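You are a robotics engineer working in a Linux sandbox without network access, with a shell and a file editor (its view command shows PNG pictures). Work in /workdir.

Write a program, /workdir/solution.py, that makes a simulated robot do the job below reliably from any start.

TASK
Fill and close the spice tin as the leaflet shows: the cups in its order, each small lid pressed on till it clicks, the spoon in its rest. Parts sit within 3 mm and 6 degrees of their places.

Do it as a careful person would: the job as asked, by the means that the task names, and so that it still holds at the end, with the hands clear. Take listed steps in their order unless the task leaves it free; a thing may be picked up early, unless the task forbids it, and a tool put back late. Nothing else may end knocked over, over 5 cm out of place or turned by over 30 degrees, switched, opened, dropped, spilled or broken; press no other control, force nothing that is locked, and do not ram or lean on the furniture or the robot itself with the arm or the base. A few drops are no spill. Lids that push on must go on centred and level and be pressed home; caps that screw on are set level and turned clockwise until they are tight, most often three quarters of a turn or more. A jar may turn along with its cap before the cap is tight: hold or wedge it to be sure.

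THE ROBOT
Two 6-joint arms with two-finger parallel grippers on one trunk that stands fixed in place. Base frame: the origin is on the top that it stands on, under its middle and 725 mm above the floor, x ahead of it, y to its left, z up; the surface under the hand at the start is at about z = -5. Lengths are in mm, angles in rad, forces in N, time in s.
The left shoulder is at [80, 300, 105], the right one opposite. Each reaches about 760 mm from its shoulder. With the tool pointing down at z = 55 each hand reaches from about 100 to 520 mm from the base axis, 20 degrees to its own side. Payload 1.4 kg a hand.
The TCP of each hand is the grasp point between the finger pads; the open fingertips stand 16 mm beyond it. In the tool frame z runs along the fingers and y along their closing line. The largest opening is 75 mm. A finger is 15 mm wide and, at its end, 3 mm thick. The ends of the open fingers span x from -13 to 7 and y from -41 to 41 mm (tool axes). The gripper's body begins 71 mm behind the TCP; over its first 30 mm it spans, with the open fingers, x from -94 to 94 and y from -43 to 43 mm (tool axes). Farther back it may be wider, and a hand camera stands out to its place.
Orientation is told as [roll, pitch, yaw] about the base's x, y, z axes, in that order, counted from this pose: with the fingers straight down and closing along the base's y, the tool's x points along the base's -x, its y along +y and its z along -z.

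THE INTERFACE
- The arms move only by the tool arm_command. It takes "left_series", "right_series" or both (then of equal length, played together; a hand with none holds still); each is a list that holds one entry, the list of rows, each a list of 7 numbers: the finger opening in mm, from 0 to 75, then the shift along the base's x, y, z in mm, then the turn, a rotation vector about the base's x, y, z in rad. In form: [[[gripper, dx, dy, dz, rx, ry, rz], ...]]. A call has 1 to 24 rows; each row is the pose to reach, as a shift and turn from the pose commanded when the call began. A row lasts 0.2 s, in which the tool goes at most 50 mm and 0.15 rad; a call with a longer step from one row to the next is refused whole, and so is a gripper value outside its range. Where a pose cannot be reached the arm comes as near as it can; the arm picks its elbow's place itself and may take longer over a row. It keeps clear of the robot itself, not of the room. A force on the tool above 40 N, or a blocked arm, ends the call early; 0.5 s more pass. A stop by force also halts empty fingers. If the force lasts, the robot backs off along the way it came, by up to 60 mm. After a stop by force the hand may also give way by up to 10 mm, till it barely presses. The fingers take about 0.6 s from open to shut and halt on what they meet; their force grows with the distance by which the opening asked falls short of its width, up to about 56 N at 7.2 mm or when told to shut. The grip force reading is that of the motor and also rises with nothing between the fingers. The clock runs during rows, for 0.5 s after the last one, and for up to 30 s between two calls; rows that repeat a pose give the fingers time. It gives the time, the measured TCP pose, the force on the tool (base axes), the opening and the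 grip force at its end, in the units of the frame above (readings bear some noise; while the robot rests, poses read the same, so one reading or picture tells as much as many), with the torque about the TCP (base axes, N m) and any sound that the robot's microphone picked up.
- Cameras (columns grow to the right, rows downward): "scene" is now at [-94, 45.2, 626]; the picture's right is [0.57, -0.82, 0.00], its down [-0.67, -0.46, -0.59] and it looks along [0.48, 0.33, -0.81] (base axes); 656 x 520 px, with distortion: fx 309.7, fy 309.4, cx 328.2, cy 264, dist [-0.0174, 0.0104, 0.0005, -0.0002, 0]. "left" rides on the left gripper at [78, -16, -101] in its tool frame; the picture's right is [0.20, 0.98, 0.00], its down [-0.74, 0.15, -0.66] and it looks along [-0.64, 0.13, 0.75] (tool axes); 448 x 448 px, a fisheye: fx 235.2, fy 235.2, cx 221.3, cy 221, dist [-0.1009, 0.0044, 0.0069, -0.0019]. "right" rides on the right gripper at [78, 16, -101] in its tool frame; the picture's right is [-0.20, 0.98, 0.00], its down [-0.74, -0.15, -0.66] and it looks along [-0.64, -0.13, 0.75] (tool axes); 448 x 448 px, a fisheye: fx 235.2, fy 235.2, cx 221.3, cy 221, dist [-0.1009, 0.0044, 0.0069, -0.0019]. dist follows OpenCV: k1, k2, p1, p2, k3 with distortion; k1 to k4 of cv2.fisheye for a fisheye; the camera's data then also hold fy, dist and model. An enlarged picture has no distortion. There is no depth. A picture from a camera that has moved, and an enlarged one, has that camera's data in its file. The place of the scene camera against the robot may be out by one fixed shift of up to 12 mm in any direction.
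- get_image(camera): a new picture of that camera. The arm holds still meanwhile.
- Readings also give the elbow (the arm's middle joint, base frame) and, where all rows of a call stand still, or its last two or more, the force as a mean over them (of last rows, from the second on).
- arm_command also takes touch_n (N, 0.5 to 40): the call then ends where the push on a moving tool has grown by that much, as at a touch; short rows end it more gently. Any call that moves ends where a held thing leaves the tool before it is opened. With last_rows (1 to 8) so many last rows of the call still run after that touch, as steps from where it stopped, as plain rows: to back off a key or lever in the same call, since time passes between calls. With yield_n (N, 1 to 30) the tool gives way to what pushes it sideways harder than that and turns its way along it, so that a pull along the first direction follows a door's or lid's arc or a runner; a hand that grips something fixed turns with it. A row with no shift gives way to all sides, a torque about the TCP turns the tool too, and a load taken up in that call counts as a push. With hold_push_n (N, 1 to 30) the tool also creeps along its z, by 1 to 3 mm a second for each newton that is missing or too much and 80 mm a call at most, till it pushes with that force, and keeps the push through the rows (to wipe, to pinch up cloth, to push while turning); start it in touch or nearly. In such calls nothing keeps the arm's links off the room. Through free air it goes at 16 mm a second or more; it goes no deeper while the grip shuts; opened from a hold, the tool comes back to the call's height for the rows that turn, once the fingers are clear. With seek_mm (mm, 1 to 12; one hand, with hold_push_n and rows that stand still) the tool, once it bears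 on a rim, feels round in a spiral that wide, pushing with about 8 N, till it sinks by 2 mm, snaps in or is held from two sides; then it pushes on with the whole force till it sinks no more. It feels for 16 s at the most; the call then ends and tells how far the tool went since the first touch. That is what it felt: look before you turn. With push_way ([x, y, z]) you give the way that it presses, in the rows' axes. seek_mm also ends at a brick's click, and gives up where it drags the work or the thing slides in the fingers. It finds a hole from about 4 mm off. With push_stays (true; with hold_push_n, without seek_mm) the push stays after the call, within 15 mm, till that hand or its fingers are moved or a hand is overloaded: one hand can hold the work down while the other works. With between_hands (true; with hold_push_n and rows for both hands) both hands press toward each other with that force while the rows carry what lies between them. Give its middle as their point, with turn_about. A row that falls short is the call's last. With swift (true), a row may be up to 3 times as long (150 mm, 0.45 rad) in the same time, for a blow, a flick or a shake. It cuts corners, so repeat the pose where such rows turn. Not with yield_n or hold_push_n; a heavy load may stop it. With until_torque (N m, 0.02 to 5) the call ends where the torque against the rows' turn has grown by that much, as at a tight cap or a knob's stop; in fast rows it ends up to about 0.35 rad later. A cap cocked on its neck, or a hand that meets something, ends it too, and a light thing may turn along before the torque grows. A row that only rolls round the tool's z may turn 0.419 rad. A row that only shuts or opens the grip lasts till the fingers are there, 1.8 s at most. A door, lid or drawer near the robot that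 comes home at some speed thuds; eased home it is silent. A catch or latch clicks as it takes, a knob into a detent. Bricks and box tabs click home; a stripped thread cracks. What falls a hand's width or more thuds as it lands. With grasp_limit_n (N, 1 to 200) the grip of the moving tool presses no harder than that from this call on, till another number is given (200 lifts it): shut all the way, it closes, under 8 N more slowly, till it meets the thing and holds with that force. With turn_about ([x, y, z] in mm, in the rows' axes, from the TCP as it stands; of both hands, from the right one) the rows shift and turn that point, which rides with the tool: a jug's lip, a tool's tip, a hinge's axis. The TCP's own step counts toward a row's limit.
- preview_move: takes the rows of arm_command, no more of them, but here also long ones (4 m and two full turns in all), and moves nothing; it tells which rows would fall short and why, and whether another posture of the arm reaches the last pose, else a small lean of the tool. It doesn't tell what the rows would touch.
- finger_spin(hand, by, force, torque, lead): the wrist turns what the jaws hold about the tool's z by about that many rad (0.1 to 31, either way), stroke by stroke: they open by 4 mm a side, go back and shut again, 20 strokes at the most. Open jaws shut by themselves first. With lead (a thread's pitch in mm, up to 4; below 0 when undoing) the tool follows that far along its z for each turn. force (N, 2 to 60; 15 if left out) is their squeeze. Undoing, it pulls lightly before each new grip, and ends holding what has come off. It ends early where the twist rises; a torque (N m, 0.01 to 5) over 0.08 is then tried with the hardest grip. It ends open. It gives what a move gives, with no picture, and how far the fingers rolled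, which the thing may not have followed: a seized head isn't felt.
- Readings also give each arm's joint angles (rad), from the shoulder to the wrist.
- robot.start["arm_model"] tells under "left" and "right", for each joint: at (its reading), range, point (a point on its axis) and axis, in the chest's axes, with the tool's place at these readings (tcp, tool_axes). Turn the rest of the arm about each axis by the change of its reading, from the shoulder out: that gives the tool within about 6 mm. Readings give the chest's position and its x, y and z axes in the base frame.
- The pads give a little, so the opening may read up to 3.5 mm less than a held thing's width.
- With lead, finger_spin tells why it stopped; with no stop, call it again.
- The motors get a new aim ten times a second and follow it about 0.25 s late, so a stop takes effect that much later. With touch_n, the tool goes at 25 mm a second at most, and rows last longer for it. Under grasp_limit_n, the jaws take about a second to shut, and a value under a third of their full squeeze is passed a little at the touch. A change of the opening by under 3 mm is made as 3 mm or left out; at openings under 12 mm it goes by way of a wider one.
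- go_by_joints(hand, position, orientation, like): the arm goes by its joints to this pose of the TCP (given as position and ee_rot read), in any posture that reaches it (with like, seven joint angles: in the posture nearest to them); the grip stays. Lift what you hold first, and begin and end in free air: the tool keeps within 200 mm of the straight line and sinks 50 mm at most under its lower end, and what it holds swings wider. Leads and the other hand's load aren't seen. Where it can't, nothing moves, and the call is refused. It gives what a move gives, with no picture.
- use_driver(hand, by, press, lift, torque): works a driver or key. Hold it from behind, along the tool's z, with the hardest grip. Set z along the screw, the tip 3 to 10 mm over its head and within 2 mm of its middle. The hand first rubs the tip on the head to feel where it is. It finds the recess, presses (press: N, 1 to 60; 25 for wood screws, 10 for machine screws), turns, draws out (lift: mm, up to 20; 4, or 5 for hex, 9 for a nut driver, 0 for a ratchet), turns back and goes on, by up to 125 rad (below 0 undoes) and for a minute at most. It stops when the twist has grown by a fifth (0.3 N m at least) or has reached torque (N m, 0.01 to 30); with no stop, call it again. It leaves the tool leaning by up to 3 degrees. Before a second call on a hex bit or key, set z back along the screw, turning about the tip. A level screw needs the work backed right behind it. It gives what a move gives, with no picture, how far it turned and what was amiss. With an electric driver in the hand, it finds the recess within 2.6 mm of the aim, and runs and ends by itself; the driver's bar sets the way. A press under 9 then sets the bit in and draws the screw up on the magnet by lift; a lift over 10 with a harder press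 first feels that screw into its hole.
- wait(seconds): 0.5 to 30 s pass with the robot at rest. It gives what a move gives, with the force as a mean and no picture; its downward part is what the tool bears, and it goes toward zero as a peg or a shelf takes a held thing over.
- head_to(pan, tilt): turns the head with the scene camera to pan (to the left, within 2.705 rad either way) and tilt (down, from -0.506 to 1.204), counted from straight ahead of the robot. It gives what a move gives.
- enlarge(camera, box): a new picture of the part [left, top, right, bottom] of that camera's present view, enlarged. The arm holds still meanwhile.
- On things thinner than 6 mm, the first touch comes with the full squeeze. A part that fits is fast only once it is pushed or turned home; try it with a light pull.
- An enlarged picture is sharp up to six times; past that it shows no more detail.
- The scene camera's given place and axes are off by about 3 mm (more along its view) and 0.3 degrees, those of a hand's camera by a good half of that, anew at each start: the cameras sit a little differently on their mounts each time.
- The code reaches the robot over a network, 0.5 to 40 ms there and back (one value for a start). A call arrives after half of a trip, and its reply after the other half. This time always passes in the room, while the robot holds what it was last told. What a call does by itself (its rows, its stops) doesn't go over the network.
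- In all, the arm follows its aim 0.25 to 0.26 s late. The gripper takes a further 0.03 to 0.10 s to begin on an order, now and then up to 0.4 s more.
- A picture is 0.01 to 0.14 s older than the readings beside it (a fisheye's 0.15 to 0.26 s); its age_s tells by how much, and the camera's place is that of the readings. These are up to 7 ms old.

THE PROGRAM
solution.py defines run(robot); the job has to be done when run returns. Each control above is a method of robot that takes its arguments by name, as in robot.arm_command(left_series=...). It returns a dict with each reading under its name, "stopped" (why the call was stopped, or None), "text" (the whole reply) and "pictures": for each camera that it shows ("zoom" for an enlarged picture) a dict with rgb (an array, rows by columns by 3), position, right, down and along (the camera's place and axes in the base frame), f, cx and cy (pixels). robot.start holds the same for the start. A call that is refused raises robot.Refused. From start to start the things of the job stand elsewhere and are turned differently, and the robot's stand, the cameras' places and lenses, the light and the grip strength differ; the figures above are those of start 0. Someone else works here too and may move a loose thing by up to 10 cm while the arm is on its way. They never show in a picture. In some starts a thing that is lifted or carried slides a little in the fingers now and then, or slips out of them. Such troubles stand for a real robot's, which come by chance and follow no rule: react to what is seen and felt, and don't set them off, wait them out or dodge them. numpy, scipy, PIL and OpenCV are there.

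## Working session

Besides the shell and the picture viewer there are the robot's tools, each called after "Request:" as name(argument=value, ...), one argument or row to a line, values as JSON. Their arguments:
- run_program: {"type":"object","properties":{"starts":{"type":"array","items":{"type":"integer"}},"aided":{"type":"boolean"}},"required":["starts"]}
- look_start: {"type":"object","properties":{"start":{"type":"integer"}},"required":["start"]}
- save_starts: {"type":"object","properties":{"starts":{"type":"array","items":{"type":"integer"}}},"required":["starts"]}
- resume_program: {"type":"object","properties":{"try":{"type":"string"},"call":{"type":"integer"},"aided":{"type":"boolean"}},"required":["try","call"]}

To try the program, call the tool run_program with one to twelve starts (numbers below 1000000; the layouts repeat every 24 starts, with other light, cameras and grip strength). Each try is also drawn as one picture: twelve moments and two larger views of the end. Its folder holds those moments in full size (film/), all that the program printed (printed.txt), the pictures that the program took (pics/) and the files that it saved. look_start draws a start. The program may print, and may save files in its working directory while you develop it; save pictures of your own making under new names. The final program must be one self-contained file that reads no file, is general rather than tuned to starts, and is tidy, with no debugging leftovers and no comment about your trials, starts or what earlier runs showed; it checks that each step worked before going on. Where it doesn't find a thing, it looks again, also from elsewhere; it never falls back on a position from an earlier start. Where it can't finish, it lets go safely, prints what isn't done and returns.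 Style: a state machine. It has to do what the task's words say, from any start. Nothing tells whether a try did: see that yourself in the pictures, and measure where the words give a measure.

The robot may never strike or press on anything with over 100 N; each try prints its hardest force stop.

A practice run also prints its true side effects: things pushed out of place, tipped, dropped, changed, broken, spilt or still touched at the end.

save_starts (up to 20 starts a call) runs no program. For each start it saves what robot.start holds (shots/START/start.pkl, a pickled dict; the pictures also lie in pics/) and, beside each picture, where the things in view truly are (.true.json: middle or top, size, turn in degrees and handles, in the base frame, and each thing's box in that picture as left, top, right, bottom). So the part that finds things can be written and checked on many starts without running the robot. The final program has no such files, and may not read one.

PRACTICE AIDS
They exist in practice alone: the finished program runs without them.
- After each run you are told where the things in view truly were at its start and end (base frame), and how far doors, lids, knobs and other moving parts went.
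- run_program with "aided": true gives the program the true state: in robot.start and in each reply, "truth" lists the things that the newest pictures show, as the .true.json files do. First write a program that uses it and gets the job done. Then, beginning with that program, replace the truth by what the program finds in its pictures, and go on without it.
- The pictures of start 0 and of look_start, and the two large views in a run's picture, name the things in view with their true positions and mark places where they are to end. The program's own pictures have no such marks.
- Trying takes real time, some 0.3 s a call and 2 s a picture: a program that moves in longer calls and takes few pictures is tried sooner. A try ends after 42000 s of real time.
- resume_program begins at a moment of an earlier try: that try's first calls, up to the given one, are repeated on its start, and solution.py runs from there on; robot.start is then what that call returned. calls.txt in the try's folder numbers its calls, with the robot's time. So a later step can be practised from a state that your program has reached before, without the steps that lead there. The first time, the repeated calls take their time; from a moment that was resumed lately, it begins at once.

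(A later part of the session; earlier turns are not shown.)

```bash
cd /workdir; cat src/d_robot.py; cat dev/hook.py; cat dev/ev.py; cat lg.sh; cat dev/o_skip.py dev/o_k.py
```

```text
# ---------------------------------------------------------------- moving and looking

class Setback(Exception):
    """A step did not go as it should."""


class Arm:
    """Moves the left hand to true poses. Every move counts from the pose that is read."""
    SWIFT, GENTLE, SLOW = 42.0, 20.0, 7.0
    ROW_TURN = 0.135
    ROWS = 22

    def __init__(self, robot, scene):
        self.robot, self.scene = robot, scene
        self.asked_opening = WIDE_OPEN
        self.clicked = False
        self.take(robot.start)

    def take(self, reply):
        roll, pitch, yaw = reply["left_ee_rot"]
        read = shift(*reply["left_position"]) @ turn(z=yaw) @ turn(y=pitch) @ turn(x=roll)
        self.scene.hand_moved(joints_for(read), reply["left_opening"])
        self.push = reply["left_ft_force"][2]

    def pose(self):
        return self.scene.pose(self.scene.hand)

    def command(self, steps, **options):
        rows = [[float(self.asked_opening), *map(float, step)] for step in steps]
        try:
            reply = self.robot.arm_command(left_series=[rows], **options)
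        except self.robot.Refused as refusal:
            raise Setback(f"a move was refused: {refusal}") from refusal
        self.take(reply)
        self.clicked |= bool(re.search(r"heard:.*(snap|click)", reply["text"]))
        if reply["stopped"] or "out of reach" in reply["text"]:
            raise Setback(f"a move ended early: {reply['stopped'] or 'out of reach'}")

    def set_fingers(self, opening, squeeze=None):
        wait = 2 + int(abs(opening - self.scene.opening) / 25)
        self.asked_opening = opening
        self.command(np.zeros((wait, 6)), **({"grasp_limit_n": squeeze} if squeeze else {}))

    def paced(self, path, pace):
        """One pose for each row along the path, starting and ending at half the pace."""
        steps = np.array([difference(b, a) for a, b in zip(path, path[1:])])
        lengths = np.maximum(np.linalg.norm(steps[:, :3], axis=1) / pace,
                             np.linalg.norm(steps[:, 3:], axis=1) / self.ROW_TURN) + 1e-9
        count = int(np.ceil(lengths.sum()))
        shares = np.r_[(np.arange(count) + 0.5) / count, 1] if lengths.sum() > 0.5 else [1]
        marks = np.interp(shares, np.r_[0, lengths.cumsum()] / lengths.sum(), range(len(path)))
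        indices = np.minimum(marks.astype(int), len(steps) - 1)
        return [displaced(path[i], (mark - i) * steps[i]) for i, mark in zip(indices, marks)]

    def follow(self, *legs):
        """Goes along the legs, each a list of poses and a pace, and comes to rest."""
        rows = [links(self.scene.joints)[-1]]
        for poses, pace in legs:
            path = [links(self.scene.read_joints(pose))[-1] for pose in poses]
            rows += self.paced(rows[-1:] + path, pace)
        while len(rows) > 1:
            steps = [difference(row, rows[0]) for row in rows[1:self.ROWS + 1]]
            rows = rows[len(steps):]
            self.command(steps + steps[-1:] * (2 if len(rows) == 1 else 0))

    def go(self, pose, pace=GENTLE):
        self.follow(([pose], pace))

    def lower_to_touch(self):
        depths = np.linspace(0, self.pose()[2, 3] + TIP, self.ROWS)
        with suppress(Setback):
            self.command(np.outer(depths, [0, 0, -1, 0, 0, 0]), touch_n=10)

    def raised(self, pose, height):
        """The pose lifted to that height, or as near to it as the arm reaches."""
        poses = np.array([shift(z=rise) @ pose
                          for rise in np.linspace(max(height - pose[2, 3], 0), 0, 30)])
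        in_reach = joint_margin(self.scene.read_joints(poses)) > 0.03
        return poses[in_reach.argmax()] if in_reach.any() else pose

    def swing(self, start, end, height):
        """A way round the arm's foot from start to end, at that height where the arm reaches it."""
        joints = joints_for(np.array([start, end]))
        offsets = np.array([start[:3, 3], end[:3, 3]]) - SHOULDER
        polar = np.c_[np.hypot(*offsets[:, :2].T), np.arctan2(offsets[:, 1], offsets[:, 0])]
        poses = []
        for share in np.linspace(0, 1, 17)[1:-1]:
            mix = np.array([1 - share, share])
            pose, (radius, bearing) = links(mix @ joints)[-1], mix @ polar
            outward = turn(z=bearing)[:3, 0]
            pose[:3, 3] = SHOULDER + radius * outward + (offsets[:, 2].min() - 5) * UP
            while own_clearance(self.scene, pose) < 6:
                pose[:3, 3] += 3 * outward
            poses.append(self.raised(pose, max(height, mix @ offsets[:, 2] + SHOULDER[2])))
        return poses + [end]

    def travel(self, goal, height):
        """Goes straight up, across with the TCP at that height or more, and straight down."""
        start, end = self.raised(self.pose(), height), self.raised(goal, height)
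        self.follow(([start], self.GENTLE), (self.swing(start, end, height), self.SWIFT),
                    ([goal], self.GENTLE))


class Eyes:
    """Takes enlarged pictures with the hand's and the head's camera."""
    HEAD = {"pan": 0.5, "tilt": 0.95}

    def __init__(self, robot, scene):
        self.robot, self.scene = robot, scene
        robot.head_to(**self.HEAD)
        self.whole = robot.get_image(camera="scene")["pictures"]["scene"]

    def enlarged(self, camera, box):
        data = self.robot.enlarge(camera=camera.name, box=box)["pictures"]["zoom"]
        return self.scene.picture(data, camera)

    def from_hand(self, point=None):
        """A picture of the fingertips and what lies round them, reaching back to the point."""
        camera = self.scene.hand_camera
        top = min(55 + 2.5 * slant(self.scene.pose(self.scene.hand)) / DEG, 120)
        if point is not None:
            _, y, depth = carry(inverse(self.scene.pose(camera)), point)
            top = np.clip(150 + 235 * np.arctan2(y, depth), 45, top)
        return self.enlarged(camera, [100, int(top), 340, int(top) + 225])

    def from_head(self, point, radius):
        """A picture of all that lies within the radius of the point."""
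        whole = self.whole
        x, y, depth = (np.subtract(point, whole["position"]) @ whole[axis]
                       for axis in ("right", "down", "along"))
        half = whole["f"] * radius / depth * np.hypot(1, np.array([x, y]) / depth)
        middle = np.array([whole["cx"], whole["cy"]]) + whole["f"] * np.array([x, y]) / depth
        middle = middle.clip(half, np.array(whole["rgb"].shape[1::-1]) - half - 1)
        box = [int(value) for value in (*(middle - half), *(middle + half))]
        return self.enlarged(self.scene.head_camera, box)


# ---------------------------------------------------------------- DEV HOOK
import sys, pickle, time, os, traceback
np.set_printoptions(precision=1, suppress=True, linewidth=200)
cv2.setNumThreads(1)
KIND = {TIN: 'T', CUP: 'c', SMALL_LID: 'l', BIG_LID: 'B', SPOON: 'S'}
def nm(p): return KIND[p.shape] + (str((p.slot.start - 39) // 6 % 7) if p.shape in (CUP, SMALL_LID) else '')
def six(a, b=np.eye(4)): return difference(a, b) * [1, 1, 1, 57.3, 57.3, 57.3]
def snap(S):
    return dict(e=S.arm_errors.copy(), c=S.covariance.copy(), j=S.joints, o=S.opening,
                f=[(S.frames.index(f.parent) if f.parent else None, f.local.copy(), f.known, f.unsure, dict(f.colours)) for f in S.frames])
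class Spy:
    def __init__(s, robot):
        s.r = robot; s.start = robot.start; s.Refused = robot.Refused; s.n = 0; s.truth = {}; s.t = 0; s.texts = open('texts.txt', 'w'); os.makedirs('obs', exist_ok=True)
    def __getattr__(s, name):
        def call(**k):
            r = getattr(s.r, name)(**k); s.n += 1; s.last = r
            s.texts.write(f"#{s.n} {name} {k}\n{r['text']}\n{r.get('truth') if r['pictures'] else ''}\n"); s.texts.flush()
            if name == 'arm_command':
                s.t = r['time_s']; rows = k['left_series'][0]
                extra = [l for l in r['text'].split('\n') if l and not l.startswith(('right', 'chest', 'head', 'left', 'time', 'stops so'))]
                print(f"  #{s.n} t{s.t:.0f} {len(rows)}r g{rows[-1][0]:.0f}", np.array(rows[-1][1:]) * [1, 1, 1, 57.3, 57.3, 57.3], 'p', r['left_position'], 'F', r['left_ft_force'], 'o', r['left_opening'], [e[:90] for e in extra] or '')
            if name == 'enlarge':
                d = dict(r['pictures']['zoom']); d['rgb'] = cv2.imencode('.png', d['rgb'], [cv2.IMWRITE_PNG_COMPRESSION, 1])[1]
                pickle.dump((d, k['camera'], snap(s.A.scene), r.get('truth')), open(f'obs/{s.n}.pkl', 'wb'))
            return r
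        return call
def describe(A, hold):
    site = A.target(); c = site.placing([hold]); cost = c.min(); i, _, j = np.unravel_index(c.argmin(), c.shape); spin, slide = site.spins[j], A.handling.slides[i]; h = (shift(z=slide) @ site.pose @ spin @ hold)[None]
    gap = site.clearance(carry_many(h, np.vstack([finger_points(A.handling.width, s, np.arange(-16, 34, 1.5), 5) for s in (-1, 1)])))[0]
    return [f'cost {cost:.1f} yaw {heading(h[0]) / DEG:.0f} slide {slide} gap {gap:.1f} own {own_clearance(A.scene, h)[0]:.0f} margin {joint_margin(A.scene.read_joints(shift(z=site.rise - slide) @ h))[0]:.2f}']
def run(robot):
    out = sys.stdout; sys.stdout = open('out.txt', 'w', buffering=1); t0 = time.process_time()
    spy = Spy(robot); A = Assembly(spy); spy.A = A; S = A.scene; notes = []
    observe, search, advance = S.observe, S.search, A.advance
    def obs(picture, *a, **k):
        seen, exp = observe(picture, *a, **k); e = ''
        if A.step and A.grip and A.step.part is not None and A.part.known:
            if A.part.parent is not None: e = f"seat{six(S.pose(A.part), A.seat_pose())}"
            if A.part.parent in (None, S.hand): e += f" hand{six(inverse(A.arm.pose()) @ S.pose(A.part) @ A.grip.hold)}"
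        print(f"  #{spy.n} {picture.camera.name[0].upper()}", ' '.join(f'{nm(p)}:{v * 100:.0f}' for p, v in seen.items()), 'MISS ' * any(p not in seen for p in exp) + ' '.join(nm(p) for p in exp if p not in seen), e)
        pickle.dump((snap(S), [S.frames.index(p) for p in seen]), open(f'obs/{spy.n}b.pkl', 'wb'))
        return seen, exp
    def srch(picture, *a, **k):
        before = S.known_parts(); t = time.process_time(); search(picture, *a, **k)
        if S.known_parts() != before: print(f"  #{spy.n} search {time.process_time() - t:.1f}s", *[f'{nm(p)}{six(S.pose(p))[[0, 1, 2, 5]]}' for p in S.known_parts() if p not in before])
        pickle.dump((snap(S), [S.frames.index(p) for p in S.known_parts()]), open(f'obs/{spy.n}b.pkl', 'wb'))
    def adv(state):
        print(state.name, A.step.name if A.step and state is not State.CHOOSE else '', f'cpu{time.process_time() - t0:.0f}')
        nxt = advance(state)
        if nxt in (State.RECOVER, State.SURVEY) or (state, nxt) in ((State.PRESS, State.ALIGN), (State.APPROACH, State.SEEK), (State.APPROACH, State.CHOOSE)) or (state is State.CHECK and not A.step.done): notes.append(f'{state.name}>{nxt.name[:3]}@{spy.n}')
        if state is State.APPROACH and A.grip: print('  plan lean', round(slant(A.grip.hold) / DEG), 'tip', carry(turn(z=-heading(A.grip.hold)) @ A.grip.hold, TIP * UP), 'open', A.grip.opening, 'yaw', round(heading(A.arm.pose()) / DEG), 'skew', round((heading(A.grip.reach) - heading(A.grip.hold)) / DEG))
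        if state is State.CARRY and A.part.parent is S.hand: print('  aim', *describe(A, inverse(A.part.local)))
        if state in (State.SURVEY, State.WITHDRAW): print('  colours', *[S.colour(p).round() for p in S.parts if p.colours], 'arm', S.arm_errors * np.r_[[57] * 6, 1, 1, 1, [57] * 6], 'seat', six(S.hand_camera.local, CAMERA_SEAT))
        return OPTIONS(A, state, nxt) or nxt
    S.observe, S.search, A.advance = obs, srch, adv
    try: A.run()
    except Exception: traceback.print_exc(file=sys.stdout); notes.append('CRASH')
    finally: sys.stdout.flush(); sys.stdout = out
    print('undone', [s.name for s in A.steps if not s.done][:1], notes, f'cpu {time.process_time() - t0:.0f}')
def OPTIONS(A, state, nxt): pass
import sys,re,glob,numpy as np
B=dict(salt=None,mustard=90,chilli=30,turmeric=-30,rock=-90,cumin=-150,fennel=150)
for d in sorted(sum([glob.glob(f'/workdir/runs/{a}*') for a in sys.argv[1:]],[])):
    try: L=open(d+'/out.txt').read().split('\n')
    except Exception: continue
    print('==',d.split('/')[-1],L[-2][:60])
    st='';snap=[];mx={};chk=[];sl=[];ev=[];gaps=[];inh=[];views=0;prev=None;miss=0
    for l in L:
        if not l: continue
        if l[0]!=' ':
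            if ' cpu' in l: st=l.split()[0]; name=l.split(' cpu')[0]; first=True
            else: ev.append(f'@{n} '+l[:110])
            continue
        m=re.match(r'  #(\d+)',l)
        if m: n=int(m.group(1))
        m=re.search(r' F \[(.*?)\]',l)
        if m:
            F=eval(m.group(1))
            if np.linalg.norm(F)>mx.get(st,(0,0))[0]: mx[st]=(np.linalg.norm(F),n)
            if 'snap' in l: snap.append(round(F[2]))
            elif 'heard' in l: ev.append(f'@{n} '+l[l.index('heard'):])
        miss+='MISS' in l
        m=re.search(r'seat\[(.*?)\]',l)
        if m and st=='CHECK':
            v=np.array(m.group(1).split(),float); chk.append(('' if first else '*')+'%.1f/%.1f/%.0f'%(np.hypot(*v[:2]),v[2],max(np.hypot(*v[3:5]),abs(v[5])))); first=False
        m=re.search(r'hand\[(.*?)\]',l)
        if m and 'seat[' in l:
            v=np.array(m.group(1).split(),float)
            if prev is not None and st!='GRASP' and np.abs(v-prev)[:5].max()>1.2: ev.append(f'@{n} slid {name} {(v-prev).round(1)}')
            prev=v
        m=re.search(r'slide (\d+) gap (\S+)',l)
        if m and float(m.group(2))<6: gaps.append(m.group(1)+':'+m.group(2))
    print(' snap',snap,'maxF',{k[:5]:'%.0f@%d'%v for k,v in mx.items() if v[0]>12}, 'miss',miss); print(' check',*chk); print(' slide:gap',*gaps)
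    for e in ev[:-1]: print('  ',e)
    T={}
    for l in open(d+'/texts.txt'):
        if l.startswith('[{'):
            for t in eval(l): T[t['name'].split()[0]]=t
    if T:
        c=lambda k:complex(*T[k]['centre'][:2]); yaw=lambda k:[v for q,v in T[k].items() if 'turn' in q or 'yaw' in q][0]; u=np.exp(1j*np.radians(yaw('round')+90))
        print(' true',*['%.1f'%abs(c(k)-c('round')-(0 if b is None else 60*u*np.exp(1j*np.radians(b)))) for k,b in B.items()],'big %.1f %d'%(abs(c('big')-c('round')),yaw('big')-yaw('round')),'spoon',np.round((c('spice')-c('big'))/np.exp(1j*np.radians(yaw('big')+90))+52,1),yaw('spice')-yaw('big'))
#!/bin/bash
# lg.sh run from to [width]
awk -v a=$2 -v b=$3 '{if (match($0,/^  #[0-9]+/)) n=substr($0,4,RLENGTH-3)+0; if (n>=a && n<=b) print}' /workdir/runs/*$1/out.txt | sed 's/  */ /g; s/\[ /[/g; s/ \]/]/g; s/, / /g' | cut -c1-${4:-190}
def OPTIONS(A, state, nxt):
    if state is State.SURVEY and len(A.steps) == 16: A.steps = [A.steps[i] for i in KEEP]
KEEP=(14,15)
```

```bash
cd /workdir; for r in 018_start24 019_start1 019_start28 019_start33; do echo == $r; awk '/^APPROACH spoon/{p=1} p' runs/$r/out.txt | sed 's/  */ /g; s/\[ /[/g; s/ \]/]/g; s/, / /g' | cut -c1-170 | grep -v "^ #[0-9]* t" ; done; python3 dev/ev.py 019
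```

```text
== 018_start24
APPROACH spoon cpu89
 #468 L S:95 hand[-20.4 -9.3 -27.8 25.6 -0.2 31.]
 plan lean 40 tip [41.5 0. 4.8] open 40 yaw 138 skew -40
GRASP spoon cpu91
 #470 L S:85 hand[-2.9 -6. -6.6 25.8 -0.1 30.3]
 #472 L S:82 hand[-0. -5.7 -1.9 25.8 -0.1 30.2]
 #474 L S:88 hand[2.3 -7. -1. 25.8 0.3 30.7]
 #476 L S:84 hand[1.1 -6.7 -2.8 25.7 -0. 30.7]
 #479 L S:75 seat[92.9 405.1 -56.4 -0.2 0. 50.3] hand[-0.3 -0. 0.1 0.5 0.2 0.2]
CARRY spoon cpu91
 #481 L B:88 S:70 seat[6.5 -0.7 38.3 -0.1 0.4 0.4] hand[-0.3 -0. 0.3 0.5 0.1 0.3]
 #483 L B:89 S:79 seat[3.8 2.9 12.3 0. -0.1 -0.1] hand[-0.4 -0. 0.4 0.4 0.2 0.4]
 aim cost 4.7 yaw 88 slide 0 gap 2.3 own 16 margin 0.17
ALIGN spoon cpu91
 #485 L B:89 S:86 seat[-0.4 1. 7.7 0.1 -0. 0.] hand[-0.4 -0. 0.5 0.4 0.2 0.4]
 #487 L B:88 S:83 seat[-0.2 0.8 7.5 0.1 -0. 0.1] hand[-0.4 -0. 0.5 0.4 0.1 0.4]
 #489 L B:87 S:81 seat[0. 0.1 7. 0.2 0. 0.] hand[-0.4 -0.1 0.6 0.4 -0. 0.4]
SET_DOWN spoon cpu92
 #491 L B:86 S:80 seat[-0.8 0.2 -0.3 0. 0.2 0.5] hand[-0.5 -0. 0.5 0.4 0.2 0.4]
RELEASE spoon cpu92
CHECK spoon cpu92
 #494 L B:87 S:91 seat[-0.5 -0.1 -0.1 0.1 0. -0.4]
CHOOSE cpu92
WITHDRAW spoon cpu92
 colours [32. 5. 13.] [23. 0. 2.] [46. 12. 10.] [50. 9. 46.] [30. 31. 23.] [54. -3. 3.] [44. -16. 28.] arm [-0. 0.5 0.1 3.6 -2. 3.1 12.7 12.9 -6.1 0.3 -0.9 0.3 0.3 -0.1 0
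The tin is filled and closed.
== 019_start1
APPROACH spoon cpu111
 #485 L S:94 hand[-23.6 1.4 -25.7 -7.2 -0.2 -7.]
 plan lean 45 tip [-32.4 0. 5.1] open 60 yaw -2 skew 10
GRASP spoon cpu117
 #487 L S:93 hand[-5.3 1.8 -5.4 -7.4 0.1 -6.7]
 #489 L S:92 hand[0.3 1.6 0.9 -6.9 0.1 -7.2]
 #491 L S:93 hand[1. 2.1 1. -6.9 0.1 -7.1]
 #493 L S:90 hand[0.4 2.3 0.2 -6.9 0.1 -7.1]
 #496 L S:81 seat[179.7 410.6 -58. -0.2 0.5 101.1] hand[-0.5 -0.6 -0.3 0.1 0.1 0.5]
PUT_BACK spoon cpu118
SEEK spoon cpu118
 #501 L B:87 S:89 hand[-31.3 -1.5 -32. -0.4 0.9 1.1]
 #502 S B:88 S:93 hand[-30.7 -1.2 -34.7 -0.4 0.1 1.]
CHOOSE cpu118
APPROACH spoon cpu118
 #505 L S:92 hand[-3.3 1.7 -37.7 -0. 0.5 0.2]
 plan lean 5 tip [31.4 0. 2.4] open 60 yaw 147 skew 0
GRASP spoon cpu118
 #507 L S:92 hand[-0.2 0. -5.2 -0.3 0.6 -0.2]
 #509 L S:89 hand[-1.2 0.3 -0.3 -0.2 0.2 -0.2]
 #511 L S:90 hand[-0.5 -0.9 1.1 -0.2 -0.2 0.1]
 #513 L S:93 hand[-0.2 0.2 -0.4 0.2 0. 0.]
 #516 L S:88 seat[52.5 214.8 -57.3 0.1 -1.1 70.4] hand[-0.3 0.2 -0. -0.3 0.1 0.3]
CARRY spoon cpu119
 #518 L B:94 S:91 seat[5.4 2.4 36.5 -0. -0.2 -0.3] hand[-0.3 0.1 0. -0.4 0.2 0.2]
 #520 L B:91 S:91 seat[3.5 -1.2 14.5 -0.1 0.1 -0.6] hand[-0.4 0.1 0.1 -0.5 0.2 0.2]
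 aim cost 3.2 yaw 77 slide 0 gap 2.9 own 96 margin 0.17
ALIGN spoon cpu119
 #522 L B:92 S:92 seat[0.9 -0.7 8.8 0.2 -0.3 -0.] hand[-0.4 0.1 0.2 -0.5 0. 0.3]
 #524 L B:91 S:92 seat[0.6 0.3 7.8 -0. 0.1 0.] hand[-0.4 0.1 0.1 -0.6 0.1 0.3]
SET_DOWN spoon cpu119
 #526 L B:94 S:94 seat[0.5 0.2 0.5 -0. 0.2 0.] hand[-0.4 0.1 0.2 -0.6 0.2 0.3]
RELEASE spoon cpu120
CHECK spoon cpu120
 #529 L B:91 S:92 seat[0.5 0.4 0.3 -0.1 -0.1 -0.4]
CHOOSE cpu120
WITHDRAW spoon cpu120
 colours [27. 7. 13.] [19. 2. 3.] [55. 16. 14.] [44. -12. 29.] [61. 1. 5.] [33. 34. 24.] [45. 14. 47.] arm [-0.1 0.7 0.2 -2. -0. -0.9 -18.3 -3.9 -8.7 -0.1 -1.3 0.1 0.4 0.
The tin is filled and closed.
== 019_start28
APPROACH spoon cpu117
 #451 L S:75 hand[-17.7 0.9 -28.4 -0.1 -0.4 0.1]
 plan lean 35 tip [-32.5 0. 4.5] open 60 yaw -10 skew 0
GRASP spoon cpu123
 #453 L S:90 hand[-3.1 0.2 -3.8 0.1 0.1 0.1]
 #455 L S:86 hand[-1.5 -0.5 -0.6 -0. 0.2 0.3]
 #457 L S:91 hand[-1.5 -0.5 -1.2 -0.1 -0.1 -0.1]
 #459 L S:85 hand[0.8 0.7 0.4 0.1 -0.2 -0.3]
 #463 L S:91 seat[164.4 410.4 -56. -0.6 1.5 89.] hand[-1.3 -0.1 0.1 -1.2 0.3 0.4]
PUT_BACK spoon cpu123
SEEK spoon cpu123
 #468 L B:95 S:91 hand[-26.5 0.4 -37.2 -1.4 0.3 0.8]
 #469 S B:97 hand[-26.5 0.4 -37.2 -1.4 0.3 0.8]
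CHOOSE cpu123
APPROACH spoon cpu123
 #471 L S:95 hand[-1.4 -0.3 -37.1 -1.4 0.5 0.]
 plan lean 0 tip [-32.6 0. 2.] open 60 yaw 50 skew 0
GRASP spoon cpu124
 #473 L S:95 hand[0.5 1.2 -5.3 -0.4 0.2 -0.1]
 #475 L S:93 hand[0.6 -0.4 0.1 -0.2 0.1 -0.2]
 #477 L S:94 hand[-0.2 -0.2 0.1 -0. 0. 0.2]
 #480 L S:96 seat[39.2 215. -57.1 -3.3 4.5 149.4] hand[-0.1 0.2 1.2 -1.4 0.8 -0.2]
CARRY spoon cpu124
 #483 L B:92 S:98 seat[6.3 3. 38.5 0.1 1. 0.4] hand[-0.5 0.3 1.7 -2.6 1.2 -0.1]
 #485 L B:94 S:98 seat[3.5 1.4 15. 0.2 1. -0.2] hand[-0.6 0.4 2. -3.3 1.3 -0.]
 aim cost 20.0 yaw -99 slide 0 gap 0.3 own 43 margin 0.21
ALIGN spoon cpu124
 #487 L B:95 S:98 seat[0.3 -0.3 8. 0.3 0.3 -0.3] hand[-0.5 0.5 2. -3.7 1.3 -0.1]
SET_DOWN spoon cpu125
 #489 L B:92 S:92 seat[0.6 -1. 1.6 1. 0.3 0.7] hand[-0.5 0.6 2.4 -4.8 2.4 0.1]
RELEASE spoon cpu125
CHECK spoon cpu125
 #492 L B:94 S:90 seat[0.6 -1.2 0.5 1.5 0.9 -0.]
CHOOSE cpu125
WITHDRAW spoon cpu125
 colours [21. 1. 3.] [31. 6. 14.] [51. 16. 14.] [49. 14. 48.] [44. -13. 29.] [64. -1. 7.] [33. 35. 27.] arm [-0.3 0.6 0.6 3.1 -0.6 1.8 8.6 7.8 -9.1 -0.1 -1.2 0.1 0.3 0.2 
The tin is filled and closed.
== 019_start33
APPROACH spoon cpu104
 #458 L S:92 hand[-23.2 4.3 -25.5 -13.9 -0.6 -14.3]
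 plan lean 45 tip [-32.4 0. 5.1] open 60 yaw 11 skew 20
GRASP spoon cpu110
 #460 L S:92 hand[-4.4 3.2 -4.9 -14.6 0.1 -13.7]
 #462 L S:91 hand[0.8 4.3 -0.3 -14.2 0.3 -14.1]
 #465 L S:96 seat[152.9 426.6 -58.1 -0.5 0.9 109.7] hand[0.7 -0.4 0.8 -0. 0.4 0.5]
PUT_BACK spoon cpu110
SEEK spoon cpu110
 #470 L S:95 hand[-32. 0.5 -29.8 -0.9 0.8 1.1]
 #471 S B:93 S:69 hand[-31.7 0.7 -31.4 -1.2 0.3 1.4]
CHOOSE cpu110
APPROACH spoon cpu110
 #473 L S:92 hand[-1.4 1.2 -37.8 -0.3 0.6 -0.4]
 plan lean 0 tip [-32.6 0. 2.] open 60 yaw 32 skew 0
GRASP spoon cpu110
 #475 L S:95 hand[0.6 0.2 -4.8 -0.6 0.3 -0.1]
 #477 L S:95 hand[-0.2 0.5 0. -0.4 -0.2 -0.3]
 #480 L S:90 seat[33.3 216.8 -58. -3.8 3.7 129.5] hand[-1.2 0.3 0.6 -1.5 0.2 0.2]
CARRY spoon cpu111
 #483 L B:94 S:87 seat[5.4 2.9 37.1 0.1 0.9 0.1] hand[-1.8 0. 0.5 -2.2 0.3 0.2]
 #485 L B:97 S:90 seat[3. 1.9 14.2 0.6 0.2 -0.4] hand[-1.9 -0. 0.6 -2.4 0.7 0.1]
 aim cost 6.8 yaw -98 slide 0 gap 1.9 own 128 margin 0.22
ALIGN spoon cpu111
 #487 L B:98 S:94 seat[0.6 -0.3 6.3 1. 0.2 -0.3] hand[-1.7 0.1 -0.2 -2.7 1.8 0.]
 #489 L B:97 S:91 seat[0.7 -0.3 6.7 0.7 0. 0.3] hand[-1.5 0.2 -0.4 -2.9 2.3 0.1]
 #491 L B:97 S:94 seat[-0.4 -0. 7.9 0. 0.4 0.1] hand[-1.4 0.3 -0.6 -3.2 2.4 0.2]
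SET_DOWN spoon cpu112
 #493 L B:93 S:97 seat[-0.1 0.6 1.8 0.9 0.9 0.1] hand[-1.3 0.4 -0.6 -4.1 3.2 0.3]
RELEASE spoon cpu112
CHECK spoon cpu112
 #496 L B:94 S:97 seat[-2.4 0.5 0.6 1.1 1. -0.4]
CHOOSE cpu112
WITHDRAW spoon cpu112
 colours [17. 1. 1.] [27. 5. 12.] [46. 12. 9.] [48. -15. 28.] [29. 31. 22.] [48. 11. 45.] [68. -1. 1.] arm [0.2 1.3 -0. -0.3 0.8 -0.1 2.4 -9.9 -11.8 -0. -1.6 -0.1 0.3 0.2
The tin is filled and closed.
== 019_start1 The tin is filled and closed.
 snap [10, 14, 9, 11, 11, 11, 15] maxF {'PRESS': '15@443'} miss 0
 check 0.2/0.8/0 0.4/0.3/0 0.1/0.6/1 0.5/0.7/0 0.7/0.5/0 0.6/0.3/0 0.4/0.5/0 1.1/-0.1/0 0.5/-0.2/0 0.4/-0.1/0 1.2/-0.1/0 0.7/0.1/0 0.2/0.2/0 1.5/-0.1/0 1.0/-0.2/0 0.6/0.3/0
 slide:gap 4:4.1 4:4.7 7:3.9 7:3.6 13:4.0 0:2.9
 true 1.0 0.8 1.1 2.9 0.9 1.8 1.4 big 1.0 -1 spoon (1.6+0.7j) 0.0
== 019_start28 The tin is filled and closed.
 snap [9, 17, 15, 14, 14, 17, 20] maxF {'SET_D': '16@488', 'PRESS': '20@411'} miss 1
 check 0.9/0.8/0 0.4/0.3/0 0.8/0.5/0 0.6/0.6/0 0.5/0.6/0 0.5/0.4/0 0.7/0.6/0 0.2/0.1/0 1.1/-0.4/0 0.6/-0.1/0 0.4/-0.1/0 0.4/-0.1/0 1.3/0.2/0 0.5/-0.2/0 0.4/-0.1/0 1.3/0.5/2
 slide:gap 4:4.0 4:4.7 7:4.5 10:2.7 10:3.9 0:0.3
   @91 slid CARRY chilli cup [ 0.3  0.  -0.9  0.  -1.3  0. ]
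   @285 slid CARRY lid of the chilli cup [ 0.5  0.1 -0.2 -0.4  1.6  0.1]
   @374 slid CARRY lid of the cumin cup [-0.5 -0.2  0.2  0.1 -1.3  0. ]
   @483 slid CARRY spoon [-0.4  0.1  0.5 -1.2  0.4  0.1]
 true 1.0 1.0 1.7 0.4 0.4 1.5 1.1 big 0.0 0 spoon (1.5-1.8j) 0.0
== 019_start33 The tin is filled and closed.
 snap [14, 16, 11, 15, 14, 19, 15] maxF {'PRESS': '19@397'} miss 0
 check 0.4/0.7/0 1.3/0.5/0 0.2/0.7/0 0.8/0.6/0 0.4/0.5/0 0.5/0.3/0 0.6/0.3/0 0.2/0.0/0 0.4/-0.2/0 0.3/-0.0/0 1.0/-0.2/0 0.2/-0.0/0 0.1/0.2/0 0.4/-0.0/0 0.3/-0.2/0 2.5/0.6/1
 slide:gap 4:4.7 4:4.6 4:4.0 7:3.7 13:5.5 0:1.9
 true 0.0 2.7 1.5 0.7 0.8 0.8 0.7 big 1.0 0 spoon (-2.4-0.6j) -1.0
```

```bash
cd /workdir; cat > dev/t25.py <<'E'
import sys,re,glob,numpy as np
for r in sys.argv[1:]:
    print(r)
    n=0
    for l in open(glob.glob(f'/workdir/runs/{r}/texts.txt')[0]):
        m=re.match(r'#(\d+) ',l)
        if m: n=int(m.group(1))
        if l.startswith('[{'):
            T={t['name'].split()[0]:t for t in eval(l)}
            if 'spice' in T and 'big' in T:
                c=lambda k:complex(*T[k]['centre'][:2]); yaw=lambda k:[v for q,v in T[k].items() if 'turn' in q or 'yaw' in q][0]
                d=(c('spice')-c('big'))/np.exp(1j*np.radians(yaw('big')+90))+52
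                if abs(d)<20: print(n,np.round(d,1),T['spice']['centre'][2]-T['big']['centre'][2],{k:v for k,v in T['spice'].items() if k not in('name','box','boxes')})
E
python3 dev/t25.py 019_start33 019_start28 019_start1 018_start24 | cut -c1-200; ./lg.sh 019_start33 486 497;  ./lg.sh 019_start28 486 493
```

```text
019_start33
483 (5.2+2.5j) 33.0 {'centre': [330.0, 369.0, 116.0], 'size': [82.0, 24.0, 11.0], 'yaw': -98.0, 'tilt': 2, 'foot_top_z': [110.0, 122.0]}
485 (3.4+1.2j) 10.0 {'centre': [328.0, 368.0, 93.0], 'size': [82.0, 24.0, 11.0], 'yaw': -98.0, 'tilt': 3, 'foot_top_z': [87.0, 100.0]}
487 (0.7-1.2j) 3.0 {'centre': [325.0, 366.0, 86.0], 'size': [82.0, 24.0, 11.0], 'yaw': -98.0, 'tilt': 3, 'foot_top_z': [80.0, 92.0]}
489 (0.7-1.2j) 4.0 {'centre': [325.0, 366.0, 87.0], 'size': [82.0, 24.0, 11.0], 'yaw': -98.0, 'tilt': 4, 'foot_top_z': [80.0, 94.0]}
491 (-0.3-1.3j) 5.0 {'centre': [324.0, 366.0, 88.0], 'size': [82.0, 24.0, 11.0], 'yaw': -98.0, 'tilt': 4, 'foot_top_z': [81.0, 95.0]}
493 (-0.5-0.3j) -1.0 {'centre': [324.0, 367.0, 82.0], 'size': [82.0, 24.0, 11.0], 'yaw': -98.0, 'tilt': 1, 'foot_top_z': [77.0, 88.0]}
496 (-2.4-0.6j) -1.0 {'centre': [322.0, 367.0, 82.0], 'size': [82.0, 24.0, 11.0], 'yaw': -99.0, 'tilt': 0, 'foot_top_z': [77.0, 88.0]}
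019_start28
483 (6.8+3.2j) 35.0 {'centre': [259.0, 332.0, 114.0], 'size': [82.0, 24.0, 11.0], 'yaw': -100.0, 'tilt': 3, 'foot_top_z': [107.0, 122.0]}
485 (4.2+0.7j) 12.0 {'centre': [256.0, 330.0, 91.0], 'size': [82.0, 24.0, 11.0], 'yaw': -101.0, 'tilt': 3, 'foot_top_z': [83.0, 98.0]}
487 (1.5-1.8j) 5.0 {'centre': [253.0, 328.0, 84.0], 'size': [82.0, 24.0, 11.0], 'yaw': -101.0, 'tilt': 4, 'foot_top_z': [76.0, 92.0]}
489 (1.5-1.8j) -1.0 {'centre': [253.0, 328.0, 78.0], 'size': [82.0, 24.0, 11.0], 'yaw': -100.0, 'tilt': 2, 'foot_top_z': [72.0, 84.0]}
492 (1.5-1.8j) -1.0 {'centre': [253.0, 328.0, 78.0], 'size': [82.0, 24.0, 11.0], 'yaw': -100.0, 'tilt': 0, 'foot_top_z': [73.0, 84.0]}
019_start1
518 (6+3.7j) 36.0 {'centre': [273.0, 352.0, 117.0], 'size': [82.0, 24.0, 11.0], 'yaw': -103.0, 'tilt': 1, 'foot_top_z': [111.0, 123.0]}
520 (4.9-0.6j) 14.0 {'centre': [271.0, 348.0, 95.0], 'size': [82.0, 24.0, 11.0], 'yaw': -103.0, 'tilt': 1, 'foot_top_z': [89.0, 100.0]}
522 (1.8-0.3j) 8.0 {'centre': [268.0, 349.0, 89.0], 'size': [82.0, 24.0, 11.0], 'yaw': -103.0, 'tilt': 1, 'foot_top_z': [83.0, 95.0]}
524 (1.6+0.7j) 7.0 {'centre': [268.0, 350.0, 88.0], 'size': [82.0, 24.0, 11.0], 'yaw': -103.0, 'tilt': 1, 'foot_top_z': [82.0, 94.0]}
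526 (1.6+0.7j) -1.0 {'centre': [268.0, 350.0, 80.0], 'size': [82.0, 24.0, 11.0], 'yaw': -103.0, 'tilt': 1, 'foot_top_z': [75.0, 86.0]}
529 (1.6+0.7j) -1.0 {'centre': [268.0, 350.0, 80.0], 'size': [82.0, 24.0, 11.0], 'yaw': -103.0, 'tilt': 0, 'foot_top_z': [75.0, 86.0]}
018_start24
481 (7+0.2j) 38.0 {'centre': [223.0, 366.0, 113.0], 'size': [82.0, 24.0, 11.0], 'yaw': -92.0, 'tilt': 0, 'foot_top_z': [107.0, 118.0]}
483 (4.9+3.2j) 12.0 {'centre': [221.0, 369.0, 87.0], 'size': [82.0, 24.0, 11.0], 'yaw': -92.0, 'tilt': 0, 'foot_top_z': [81.0, 93.0]}
485 (-0+1.1j) 7.0 {'centre': [216.0, 367.0, 82.0], 'size': [82.0, 24.0, 11.0], 'yaw': -92.0, 'tilt': 0, 'foot_top_z': [77.0, 88.0]}
487 (-0+1.1j) 7.0 {'centre': [216.0, 367.0, 82.0], 'size': [82.0, 24.0, 11.0], 'yaw': -92.0, 'tilt': 0, 'foot_top_z': [77.0, 88.0]}
489 (1+0.1j) 7.0 {'centre': [217.0, 366.0, 82.0], 'size': [82.0, 24.0, 11.0], 'yaw': -92.0, 'tilt': 0, 'foot_top_z': [76.0, 87.0]}
491 (-0+0.1j) 0.0 {'centre': [216.0, 366.0, 75.0], 'size': [82.0, 24.0, 11.0], 'yaw': -92.0, 'tilt': 0, 'foot_top_z': [69.0, 80.0]}
494 (-0+0.1j) -1.0 {'centre': [216.0, 366.0, 74.0], 'size': [82.0, 24.0, 11.0], 'yaw': -92.0, 'tilt': 0, 'foot_top_z': [69.0, 80.0]}
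 #486 t626 4r g0 [-3.3 -1.7 -6.5 -0.6 -0.2 0.4] p [325.4 369.0 102.5] F [2.4 0.9 0.8] o 11.1 
 #487 L B:98 S:94 seat[0.6 -0.3 6.3 1. 0.2 -0.3] hand[-1.7 0.1 -0.2 -2.7 1.8 0.]
 #488 t627 3r g0 [-0.8 0.6 1.2 -1. -0.2 0.3] p [325.0 369.5 103.4] F [1.0 -0.9 -0.5] o 11.1 
 #489 L B:97 S:91 seat[0.7 -0.3 6.7 0.7 0. 0.3] hand[-1.5 0.2 -0.4 -2.9 2.3 0.1]
 #490 t628 3r g0 [-0.5 0.5 0.9 -0.7 -0. -0.3] p [324.0 370.2 104.2] F [2.2 -1.2 0.2] o 11.1 
 #491 L B:97 S:94 seat[-0.4 -0. 7.9 0. 0.4 0.1] hand[-1.4 0.3 -0.6 -3.2 2.4 0.2]
SET_DOWN spoon cpu112
 #492 t630 5r g0 [0.3 0.1 -9.1 0. -0.4 -0.1] p [324.3 369.9 98.2] F [0.7 0.2 9.1] o 11.1 
 #493 L B:93 S:97 seat[-0.1 0.6 1.8 0.9 0.9 0.1] hand[-1.3 0.4 -0.6 -4.1 3.2 0.3]
RELEASE spoon cpu112
 #494 t632 2r g19 [0. 0. 0. 0. 0. 0.] p [325.0 369.9 98.9] F [-1.4 -0.2 0.1] o 19.1 
 #495 t634 9r g19 [0.3 -0.2 48. -0. 0. -0.] p [325.9 369.6 143.8] F [0.8 0.5 -0.2] o 19.1 
CHECK spoon cpu112
 #496 L B:94 S:97 seat[-2.4 0.5 0.6 1.1 1. -0.4]
CHOOSE cpu112
WITHDRAW spoon cpu112
 #497 t640 22r g19 [-157. 213.9 2.1 -3.3 -5.4 153.8] p [167.9 582.7 146.1] F [-0.2 -0.4 0.3] o 19.1 
 #486 t636 4r g0 [-4. -1.4 -6.7 -0.3 -1. 0.2] p [255.1 330.2 104.3] F [1.6 0.4 1.0] o 11.2 
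 #487 L B:95 S:98 seat[0.3 -0.3 8. 0.3 0.3 -0.3] hand[-0.5 0.5 2. -3.7 1.3 -0.1]
SET_DOWN spoon cpu125
 #488 t638 5r g0 [-0.6 0.5 -9.3 -0.3 -0.3 0.3] p [254.5 331.1 97.3] F [-1.1 -2.6 15.8] o 11.2 
 #489 L B:92 S:92 seat[0.6 -1. 1.6 1. 0.3 0.7] hand[-0.5 0.6 2.4 -4.8 2.4 0.1]
RELEASE spoon cpu125
 #490 t639 2r g19 [0. 0. 0. 0. 0. 0.] p [253.7 331.3 94.5] F [-0.8 -1.8 7.3] o 19.2 
 #491 t642 9r g19 [0.1 -0.1 48. -0. 0. -0.] p [253.7 330.9 142.2] F [-0.4 0.1 -0.8] o 19.2 
CHECK spoon cpu125
 #492 L B:94 S:90 seat[0.6 -1.2 0.5 1.5 0.9 -0.]
CHOOSE cpu125
WITHDRAW spoon cpu125
 #493 t647 22r g19 [-89.4 243.2 1. -9.7 -12.1 154.1] p [165.0 573.4 141.8] F [-0.8 -3.2 -2.1] o 19.2 
```

```bash
cd /workdir/dev; cat t24.py; export OMP_NUM_THREADS=1; python3 t24.py 019_start1 019_start33 019_start28 018_start24 018_start9 2>&1 | cut -c1-220 | head -60
```

```text
from rep import *
import re
for run in sys.argv[1:]:
    L=open(rdir(run)+'/out.txt').read()
    for key in ('APPROACH lid of the salt','APPROACH big'):
        n=int(re.findall(r'#(\d+) [LS]',L[:L.index(key)])[-1]); S=restore(pickle.load(open(f'{rdir(run)}/obs/{n}b.pkl','rb'))[0]); E={}
        for c in S.parts:
            if c.parent is S.parts[0]:
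                z=complex(*c.local[:2,3]); a=round(np.angle(z)/DEG/30)*30 if abs(z)>30 else 0; e=z*np.exp(-1j*a*DEG)-60*(abs(z)>30); E[a]='%+.1f,%+.1f'%(e.real,e.imag)
        print(run,n,'%.2f'%(heading(S.parts[0].local)/DEG),*[E[a] for a in (0,90,30,-30,-90,-150,150)])
019_start1 242 -12.33 +0.9,+0.0 +0.4,+0.8 +0.5,-0.7 +1.2,-0.4 -0.9,+0.4 -0.1,-0.4 +0.2,+0.3
019_start1 447 -12.74 +0.2,+0.8 -0.8,+1.5 -0.2,-0.2 +1.4,-0.5 -0.4,-0.7 -0.1,-0.4 +0.6,+0.6
019_start33 218 -8.21 +0.2,+0.0 +1.5,-0.4 -0.3,-0.2 +1.0,+0.6 -0.8,+0.2 -0.6,+0.5 -0.3,+0.5
019_start33 428 -8.38 -0.3,-0.1 +2.2,+0.1 -0.5,-0.6 +1.5,+0.1 -0.4,-0.9 -0.3,+0.1 -0.1,+0.8
019_start28 217 -9.85 +0.4,+1.1 +0.8,+0.4 +1.1,-0.4 +0.0,+0.3 -0.3,+0.7 -0.5,-0.2 -0.3,-0.6
019_start28 415 -9.79 -0.5,+0.8 +0.7,+1.0 +0.3,-0.5 -0.7,-0.7 -0.6,-0.1 -1.6,+0.6 -0.3,-0.7
018_start24 230 -1.00 +0.3,+0.4 +0.6,-0.7 +0.8,+0.6 +0.5,+0.0 -0.8,+0.1 -0.1,-0.2 +0.5,-0.3
018_start24 426 -1.37 +0.4,+0.2 -0.0,-0.4 +0.4,+1.3 +0.9,+0.2 -1.4,-0.5 -0.2,-0.1 -0.7,-0.1
018_start9 276 -8.05 -1.7,+2.7 +0.3,-0.1 -0.3,-0.4 +0.3,-0.5 -0.9,-0.9 -0.3,+0.8 -0.3,-0.7
018_start9 494 -8.44 +0.3,+2.0 +0.6,-0.2 +0.5,-0.2 +0.7,-0.5 -0.1,-0.9 -1.6,+0.5 -0.9,+0.0
```

```bash
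cd /workdir; python3 dev/ev.py 018 | cut -c1-250; cat > dev/t26.py <<'E'
import sys,re,glob,numpy as np
B=dict(salt=None,mustard=90,chilli=30,turmeric=-30,rock=-90,cumin=-150,fennel=150)
for r in sys.argv[1:]:
    n=0;T={};last={}
    for l in open(glob.glob(f'/workdir/runs/{r}/texts.txt')[0]):
        m=re.match(r'#(\d+) ',l)
        if m: n=int(m.group(1))
        if l.startswith('[{'):
            T.update({t['name'].split()[0]:t for t in eval(l)})
            if 'round' not in T: continue
            c=lambda k:complex(*T[k]['centre'][:2]); u=np.exp(1j*np.radians(T['round']['yaw']+90))
            for k,b in B.items():
                if k in T:
                    e=(c(k)-c('round'))/u-(0 if b is None else 60*np.exp(1j*np.radians(b))); z=T[k]['centre'][2]-T['round']['centre'][2]+11
                    v=(tuple(T[k]['centre']),T[k]['tilt'])
                    if abs(e)<8 and z<3 and last.get(k)!=v: print(f'{n}:{k[:4]}({e.real:.1f},{e.imag:.1f},z{z:.0f},t{T[k]["tilt"]})',end=' '); last[k]=v
    print()
E
python3 dev/t26.py 018_start9
```

```text
== 018_start24 The tin is filled and closed.
 snap [12, 14, 12, 18, 12, 17, 12] maxF {'SET_D': '14@460', 'PRESS': '18@337'} miss 0
 check 0.3/1.1/0 0.8/0.6/0 0.5/1.6/0 0.9/1.5/0 0.3/1.8/0 1.3/1.8/1 0.6/1.7/1 0.1/0.3/0 0.3/-0.2/0 0.2/-0.0/0 1.2/-0.4/0 0.7/0.2/1 0.1/0.0/0 0.1/0.1/0 0.2/-0.2/0 0.5/-0.1/0
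 slide:gap 4:4.9 4:3.2 4:3.0 13:2.6 10:4.5 0:2.3
 true 0.0 0.0 2.0 1.2 2.2 0.5 0.4 big 1.0 0 spoon (-0+0.1j) -1.0
== 018_start9 Not done: spoon
 snap [13, 16, 14, 9, 14, 14, 8] maxF {'PRESS': '16@332'} miss 1
 check 0.9/0.8/0 0.2/0.5/0 1.9/3.9/1 0.9/2.4/2 0.9/1.3/0 2.4/4.6/1 *1.2/2.1/1 1.5/3.3/1 *0.6/1.6/1 6.1/6.4/3 *3.0/2.4/5 *2.5/1.7/4 2.0/3.6/1 *0.8/1.3/1 0.7/1.0/2 0.7/-0.8/0 0.6/-0.7/0 1.8/0.4/0 0.4/-0.2/0 1.3/-0.0/0 0.1/0.3/0 1.3/-0.3/0
 slide:gap 7:4.6 4:4.0 7:3.5 7:4.1 13:3.8 7:2.8
   @125 CHECK, chilli cup: a move ended early: out of reach
   @250 CHECK, fennel cup: it is not on its seat
   @261 slid CARRY fennel cup [ 0.  -0.2  0.9  0.8 -1.3 -0.2]
   @291 slid CARRY lid of the salt cup [ 0.4 -0.1 -0.6  0.6  1.3 -0.2]
   @536 APPROACH, spoon: no grip reaches both it and its seat
   @549 APPROACH, spoon: no grip reaches both it and its seat
   @562 APPROACH, spoon: no grip reaches both it and its seat
   @575 APPROACH, spoon: no grip reaches both it and its seat
   @588 APPROACH, spoon: no grip reaches both it and its seat
   @601 APPROACH, spoon: no grip reaches both it and its seat
   @614 APPROACH, spoon: no grip reaches both it and its seat
 true 2.0 0.9 1.5 2.1 0.8 0.8 1.3 big 1.4 0 spoon (64.8+404.7j) 90.0
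60:salt(0.9,1.1,z0,t1) 63:salt(0.9,1.1,z0,t0) 84:must(0.6,0.7,z0,t0) 87:salt(1.8,1.3,z0,t0) 124:chil(0.4,-0.4,z0,t0) 158:turm(0.9,-0.9,z0,t0) 187:rock(-0.8,1.3,z0,t0) 211:cumi(0.7,-0.4,z0,t0) 246:fenn(1.3,0.2,z0,t0) 256:fenn(0.3,0.1,z0,t0) 274:fenn(1.3,0.2,z0,t0) 301:salt(2.0,0.3,z0,t0) 358:chil(0.3,0.6,z0,t0) 367:chil(1.3,0.7,z0,t0) 399:turm(-1.0,-2.2,z0,t0) 420:rock(-0.7,0.3,z0,t0) 428:turm(0.0,-2.1,z0,t0) 459:turm(-1.0,-2.2,z0,t0) 459:cumi(0.6,0.6,z0,t0) 536:turm(0.0,-2.1,z0,t0) 
```

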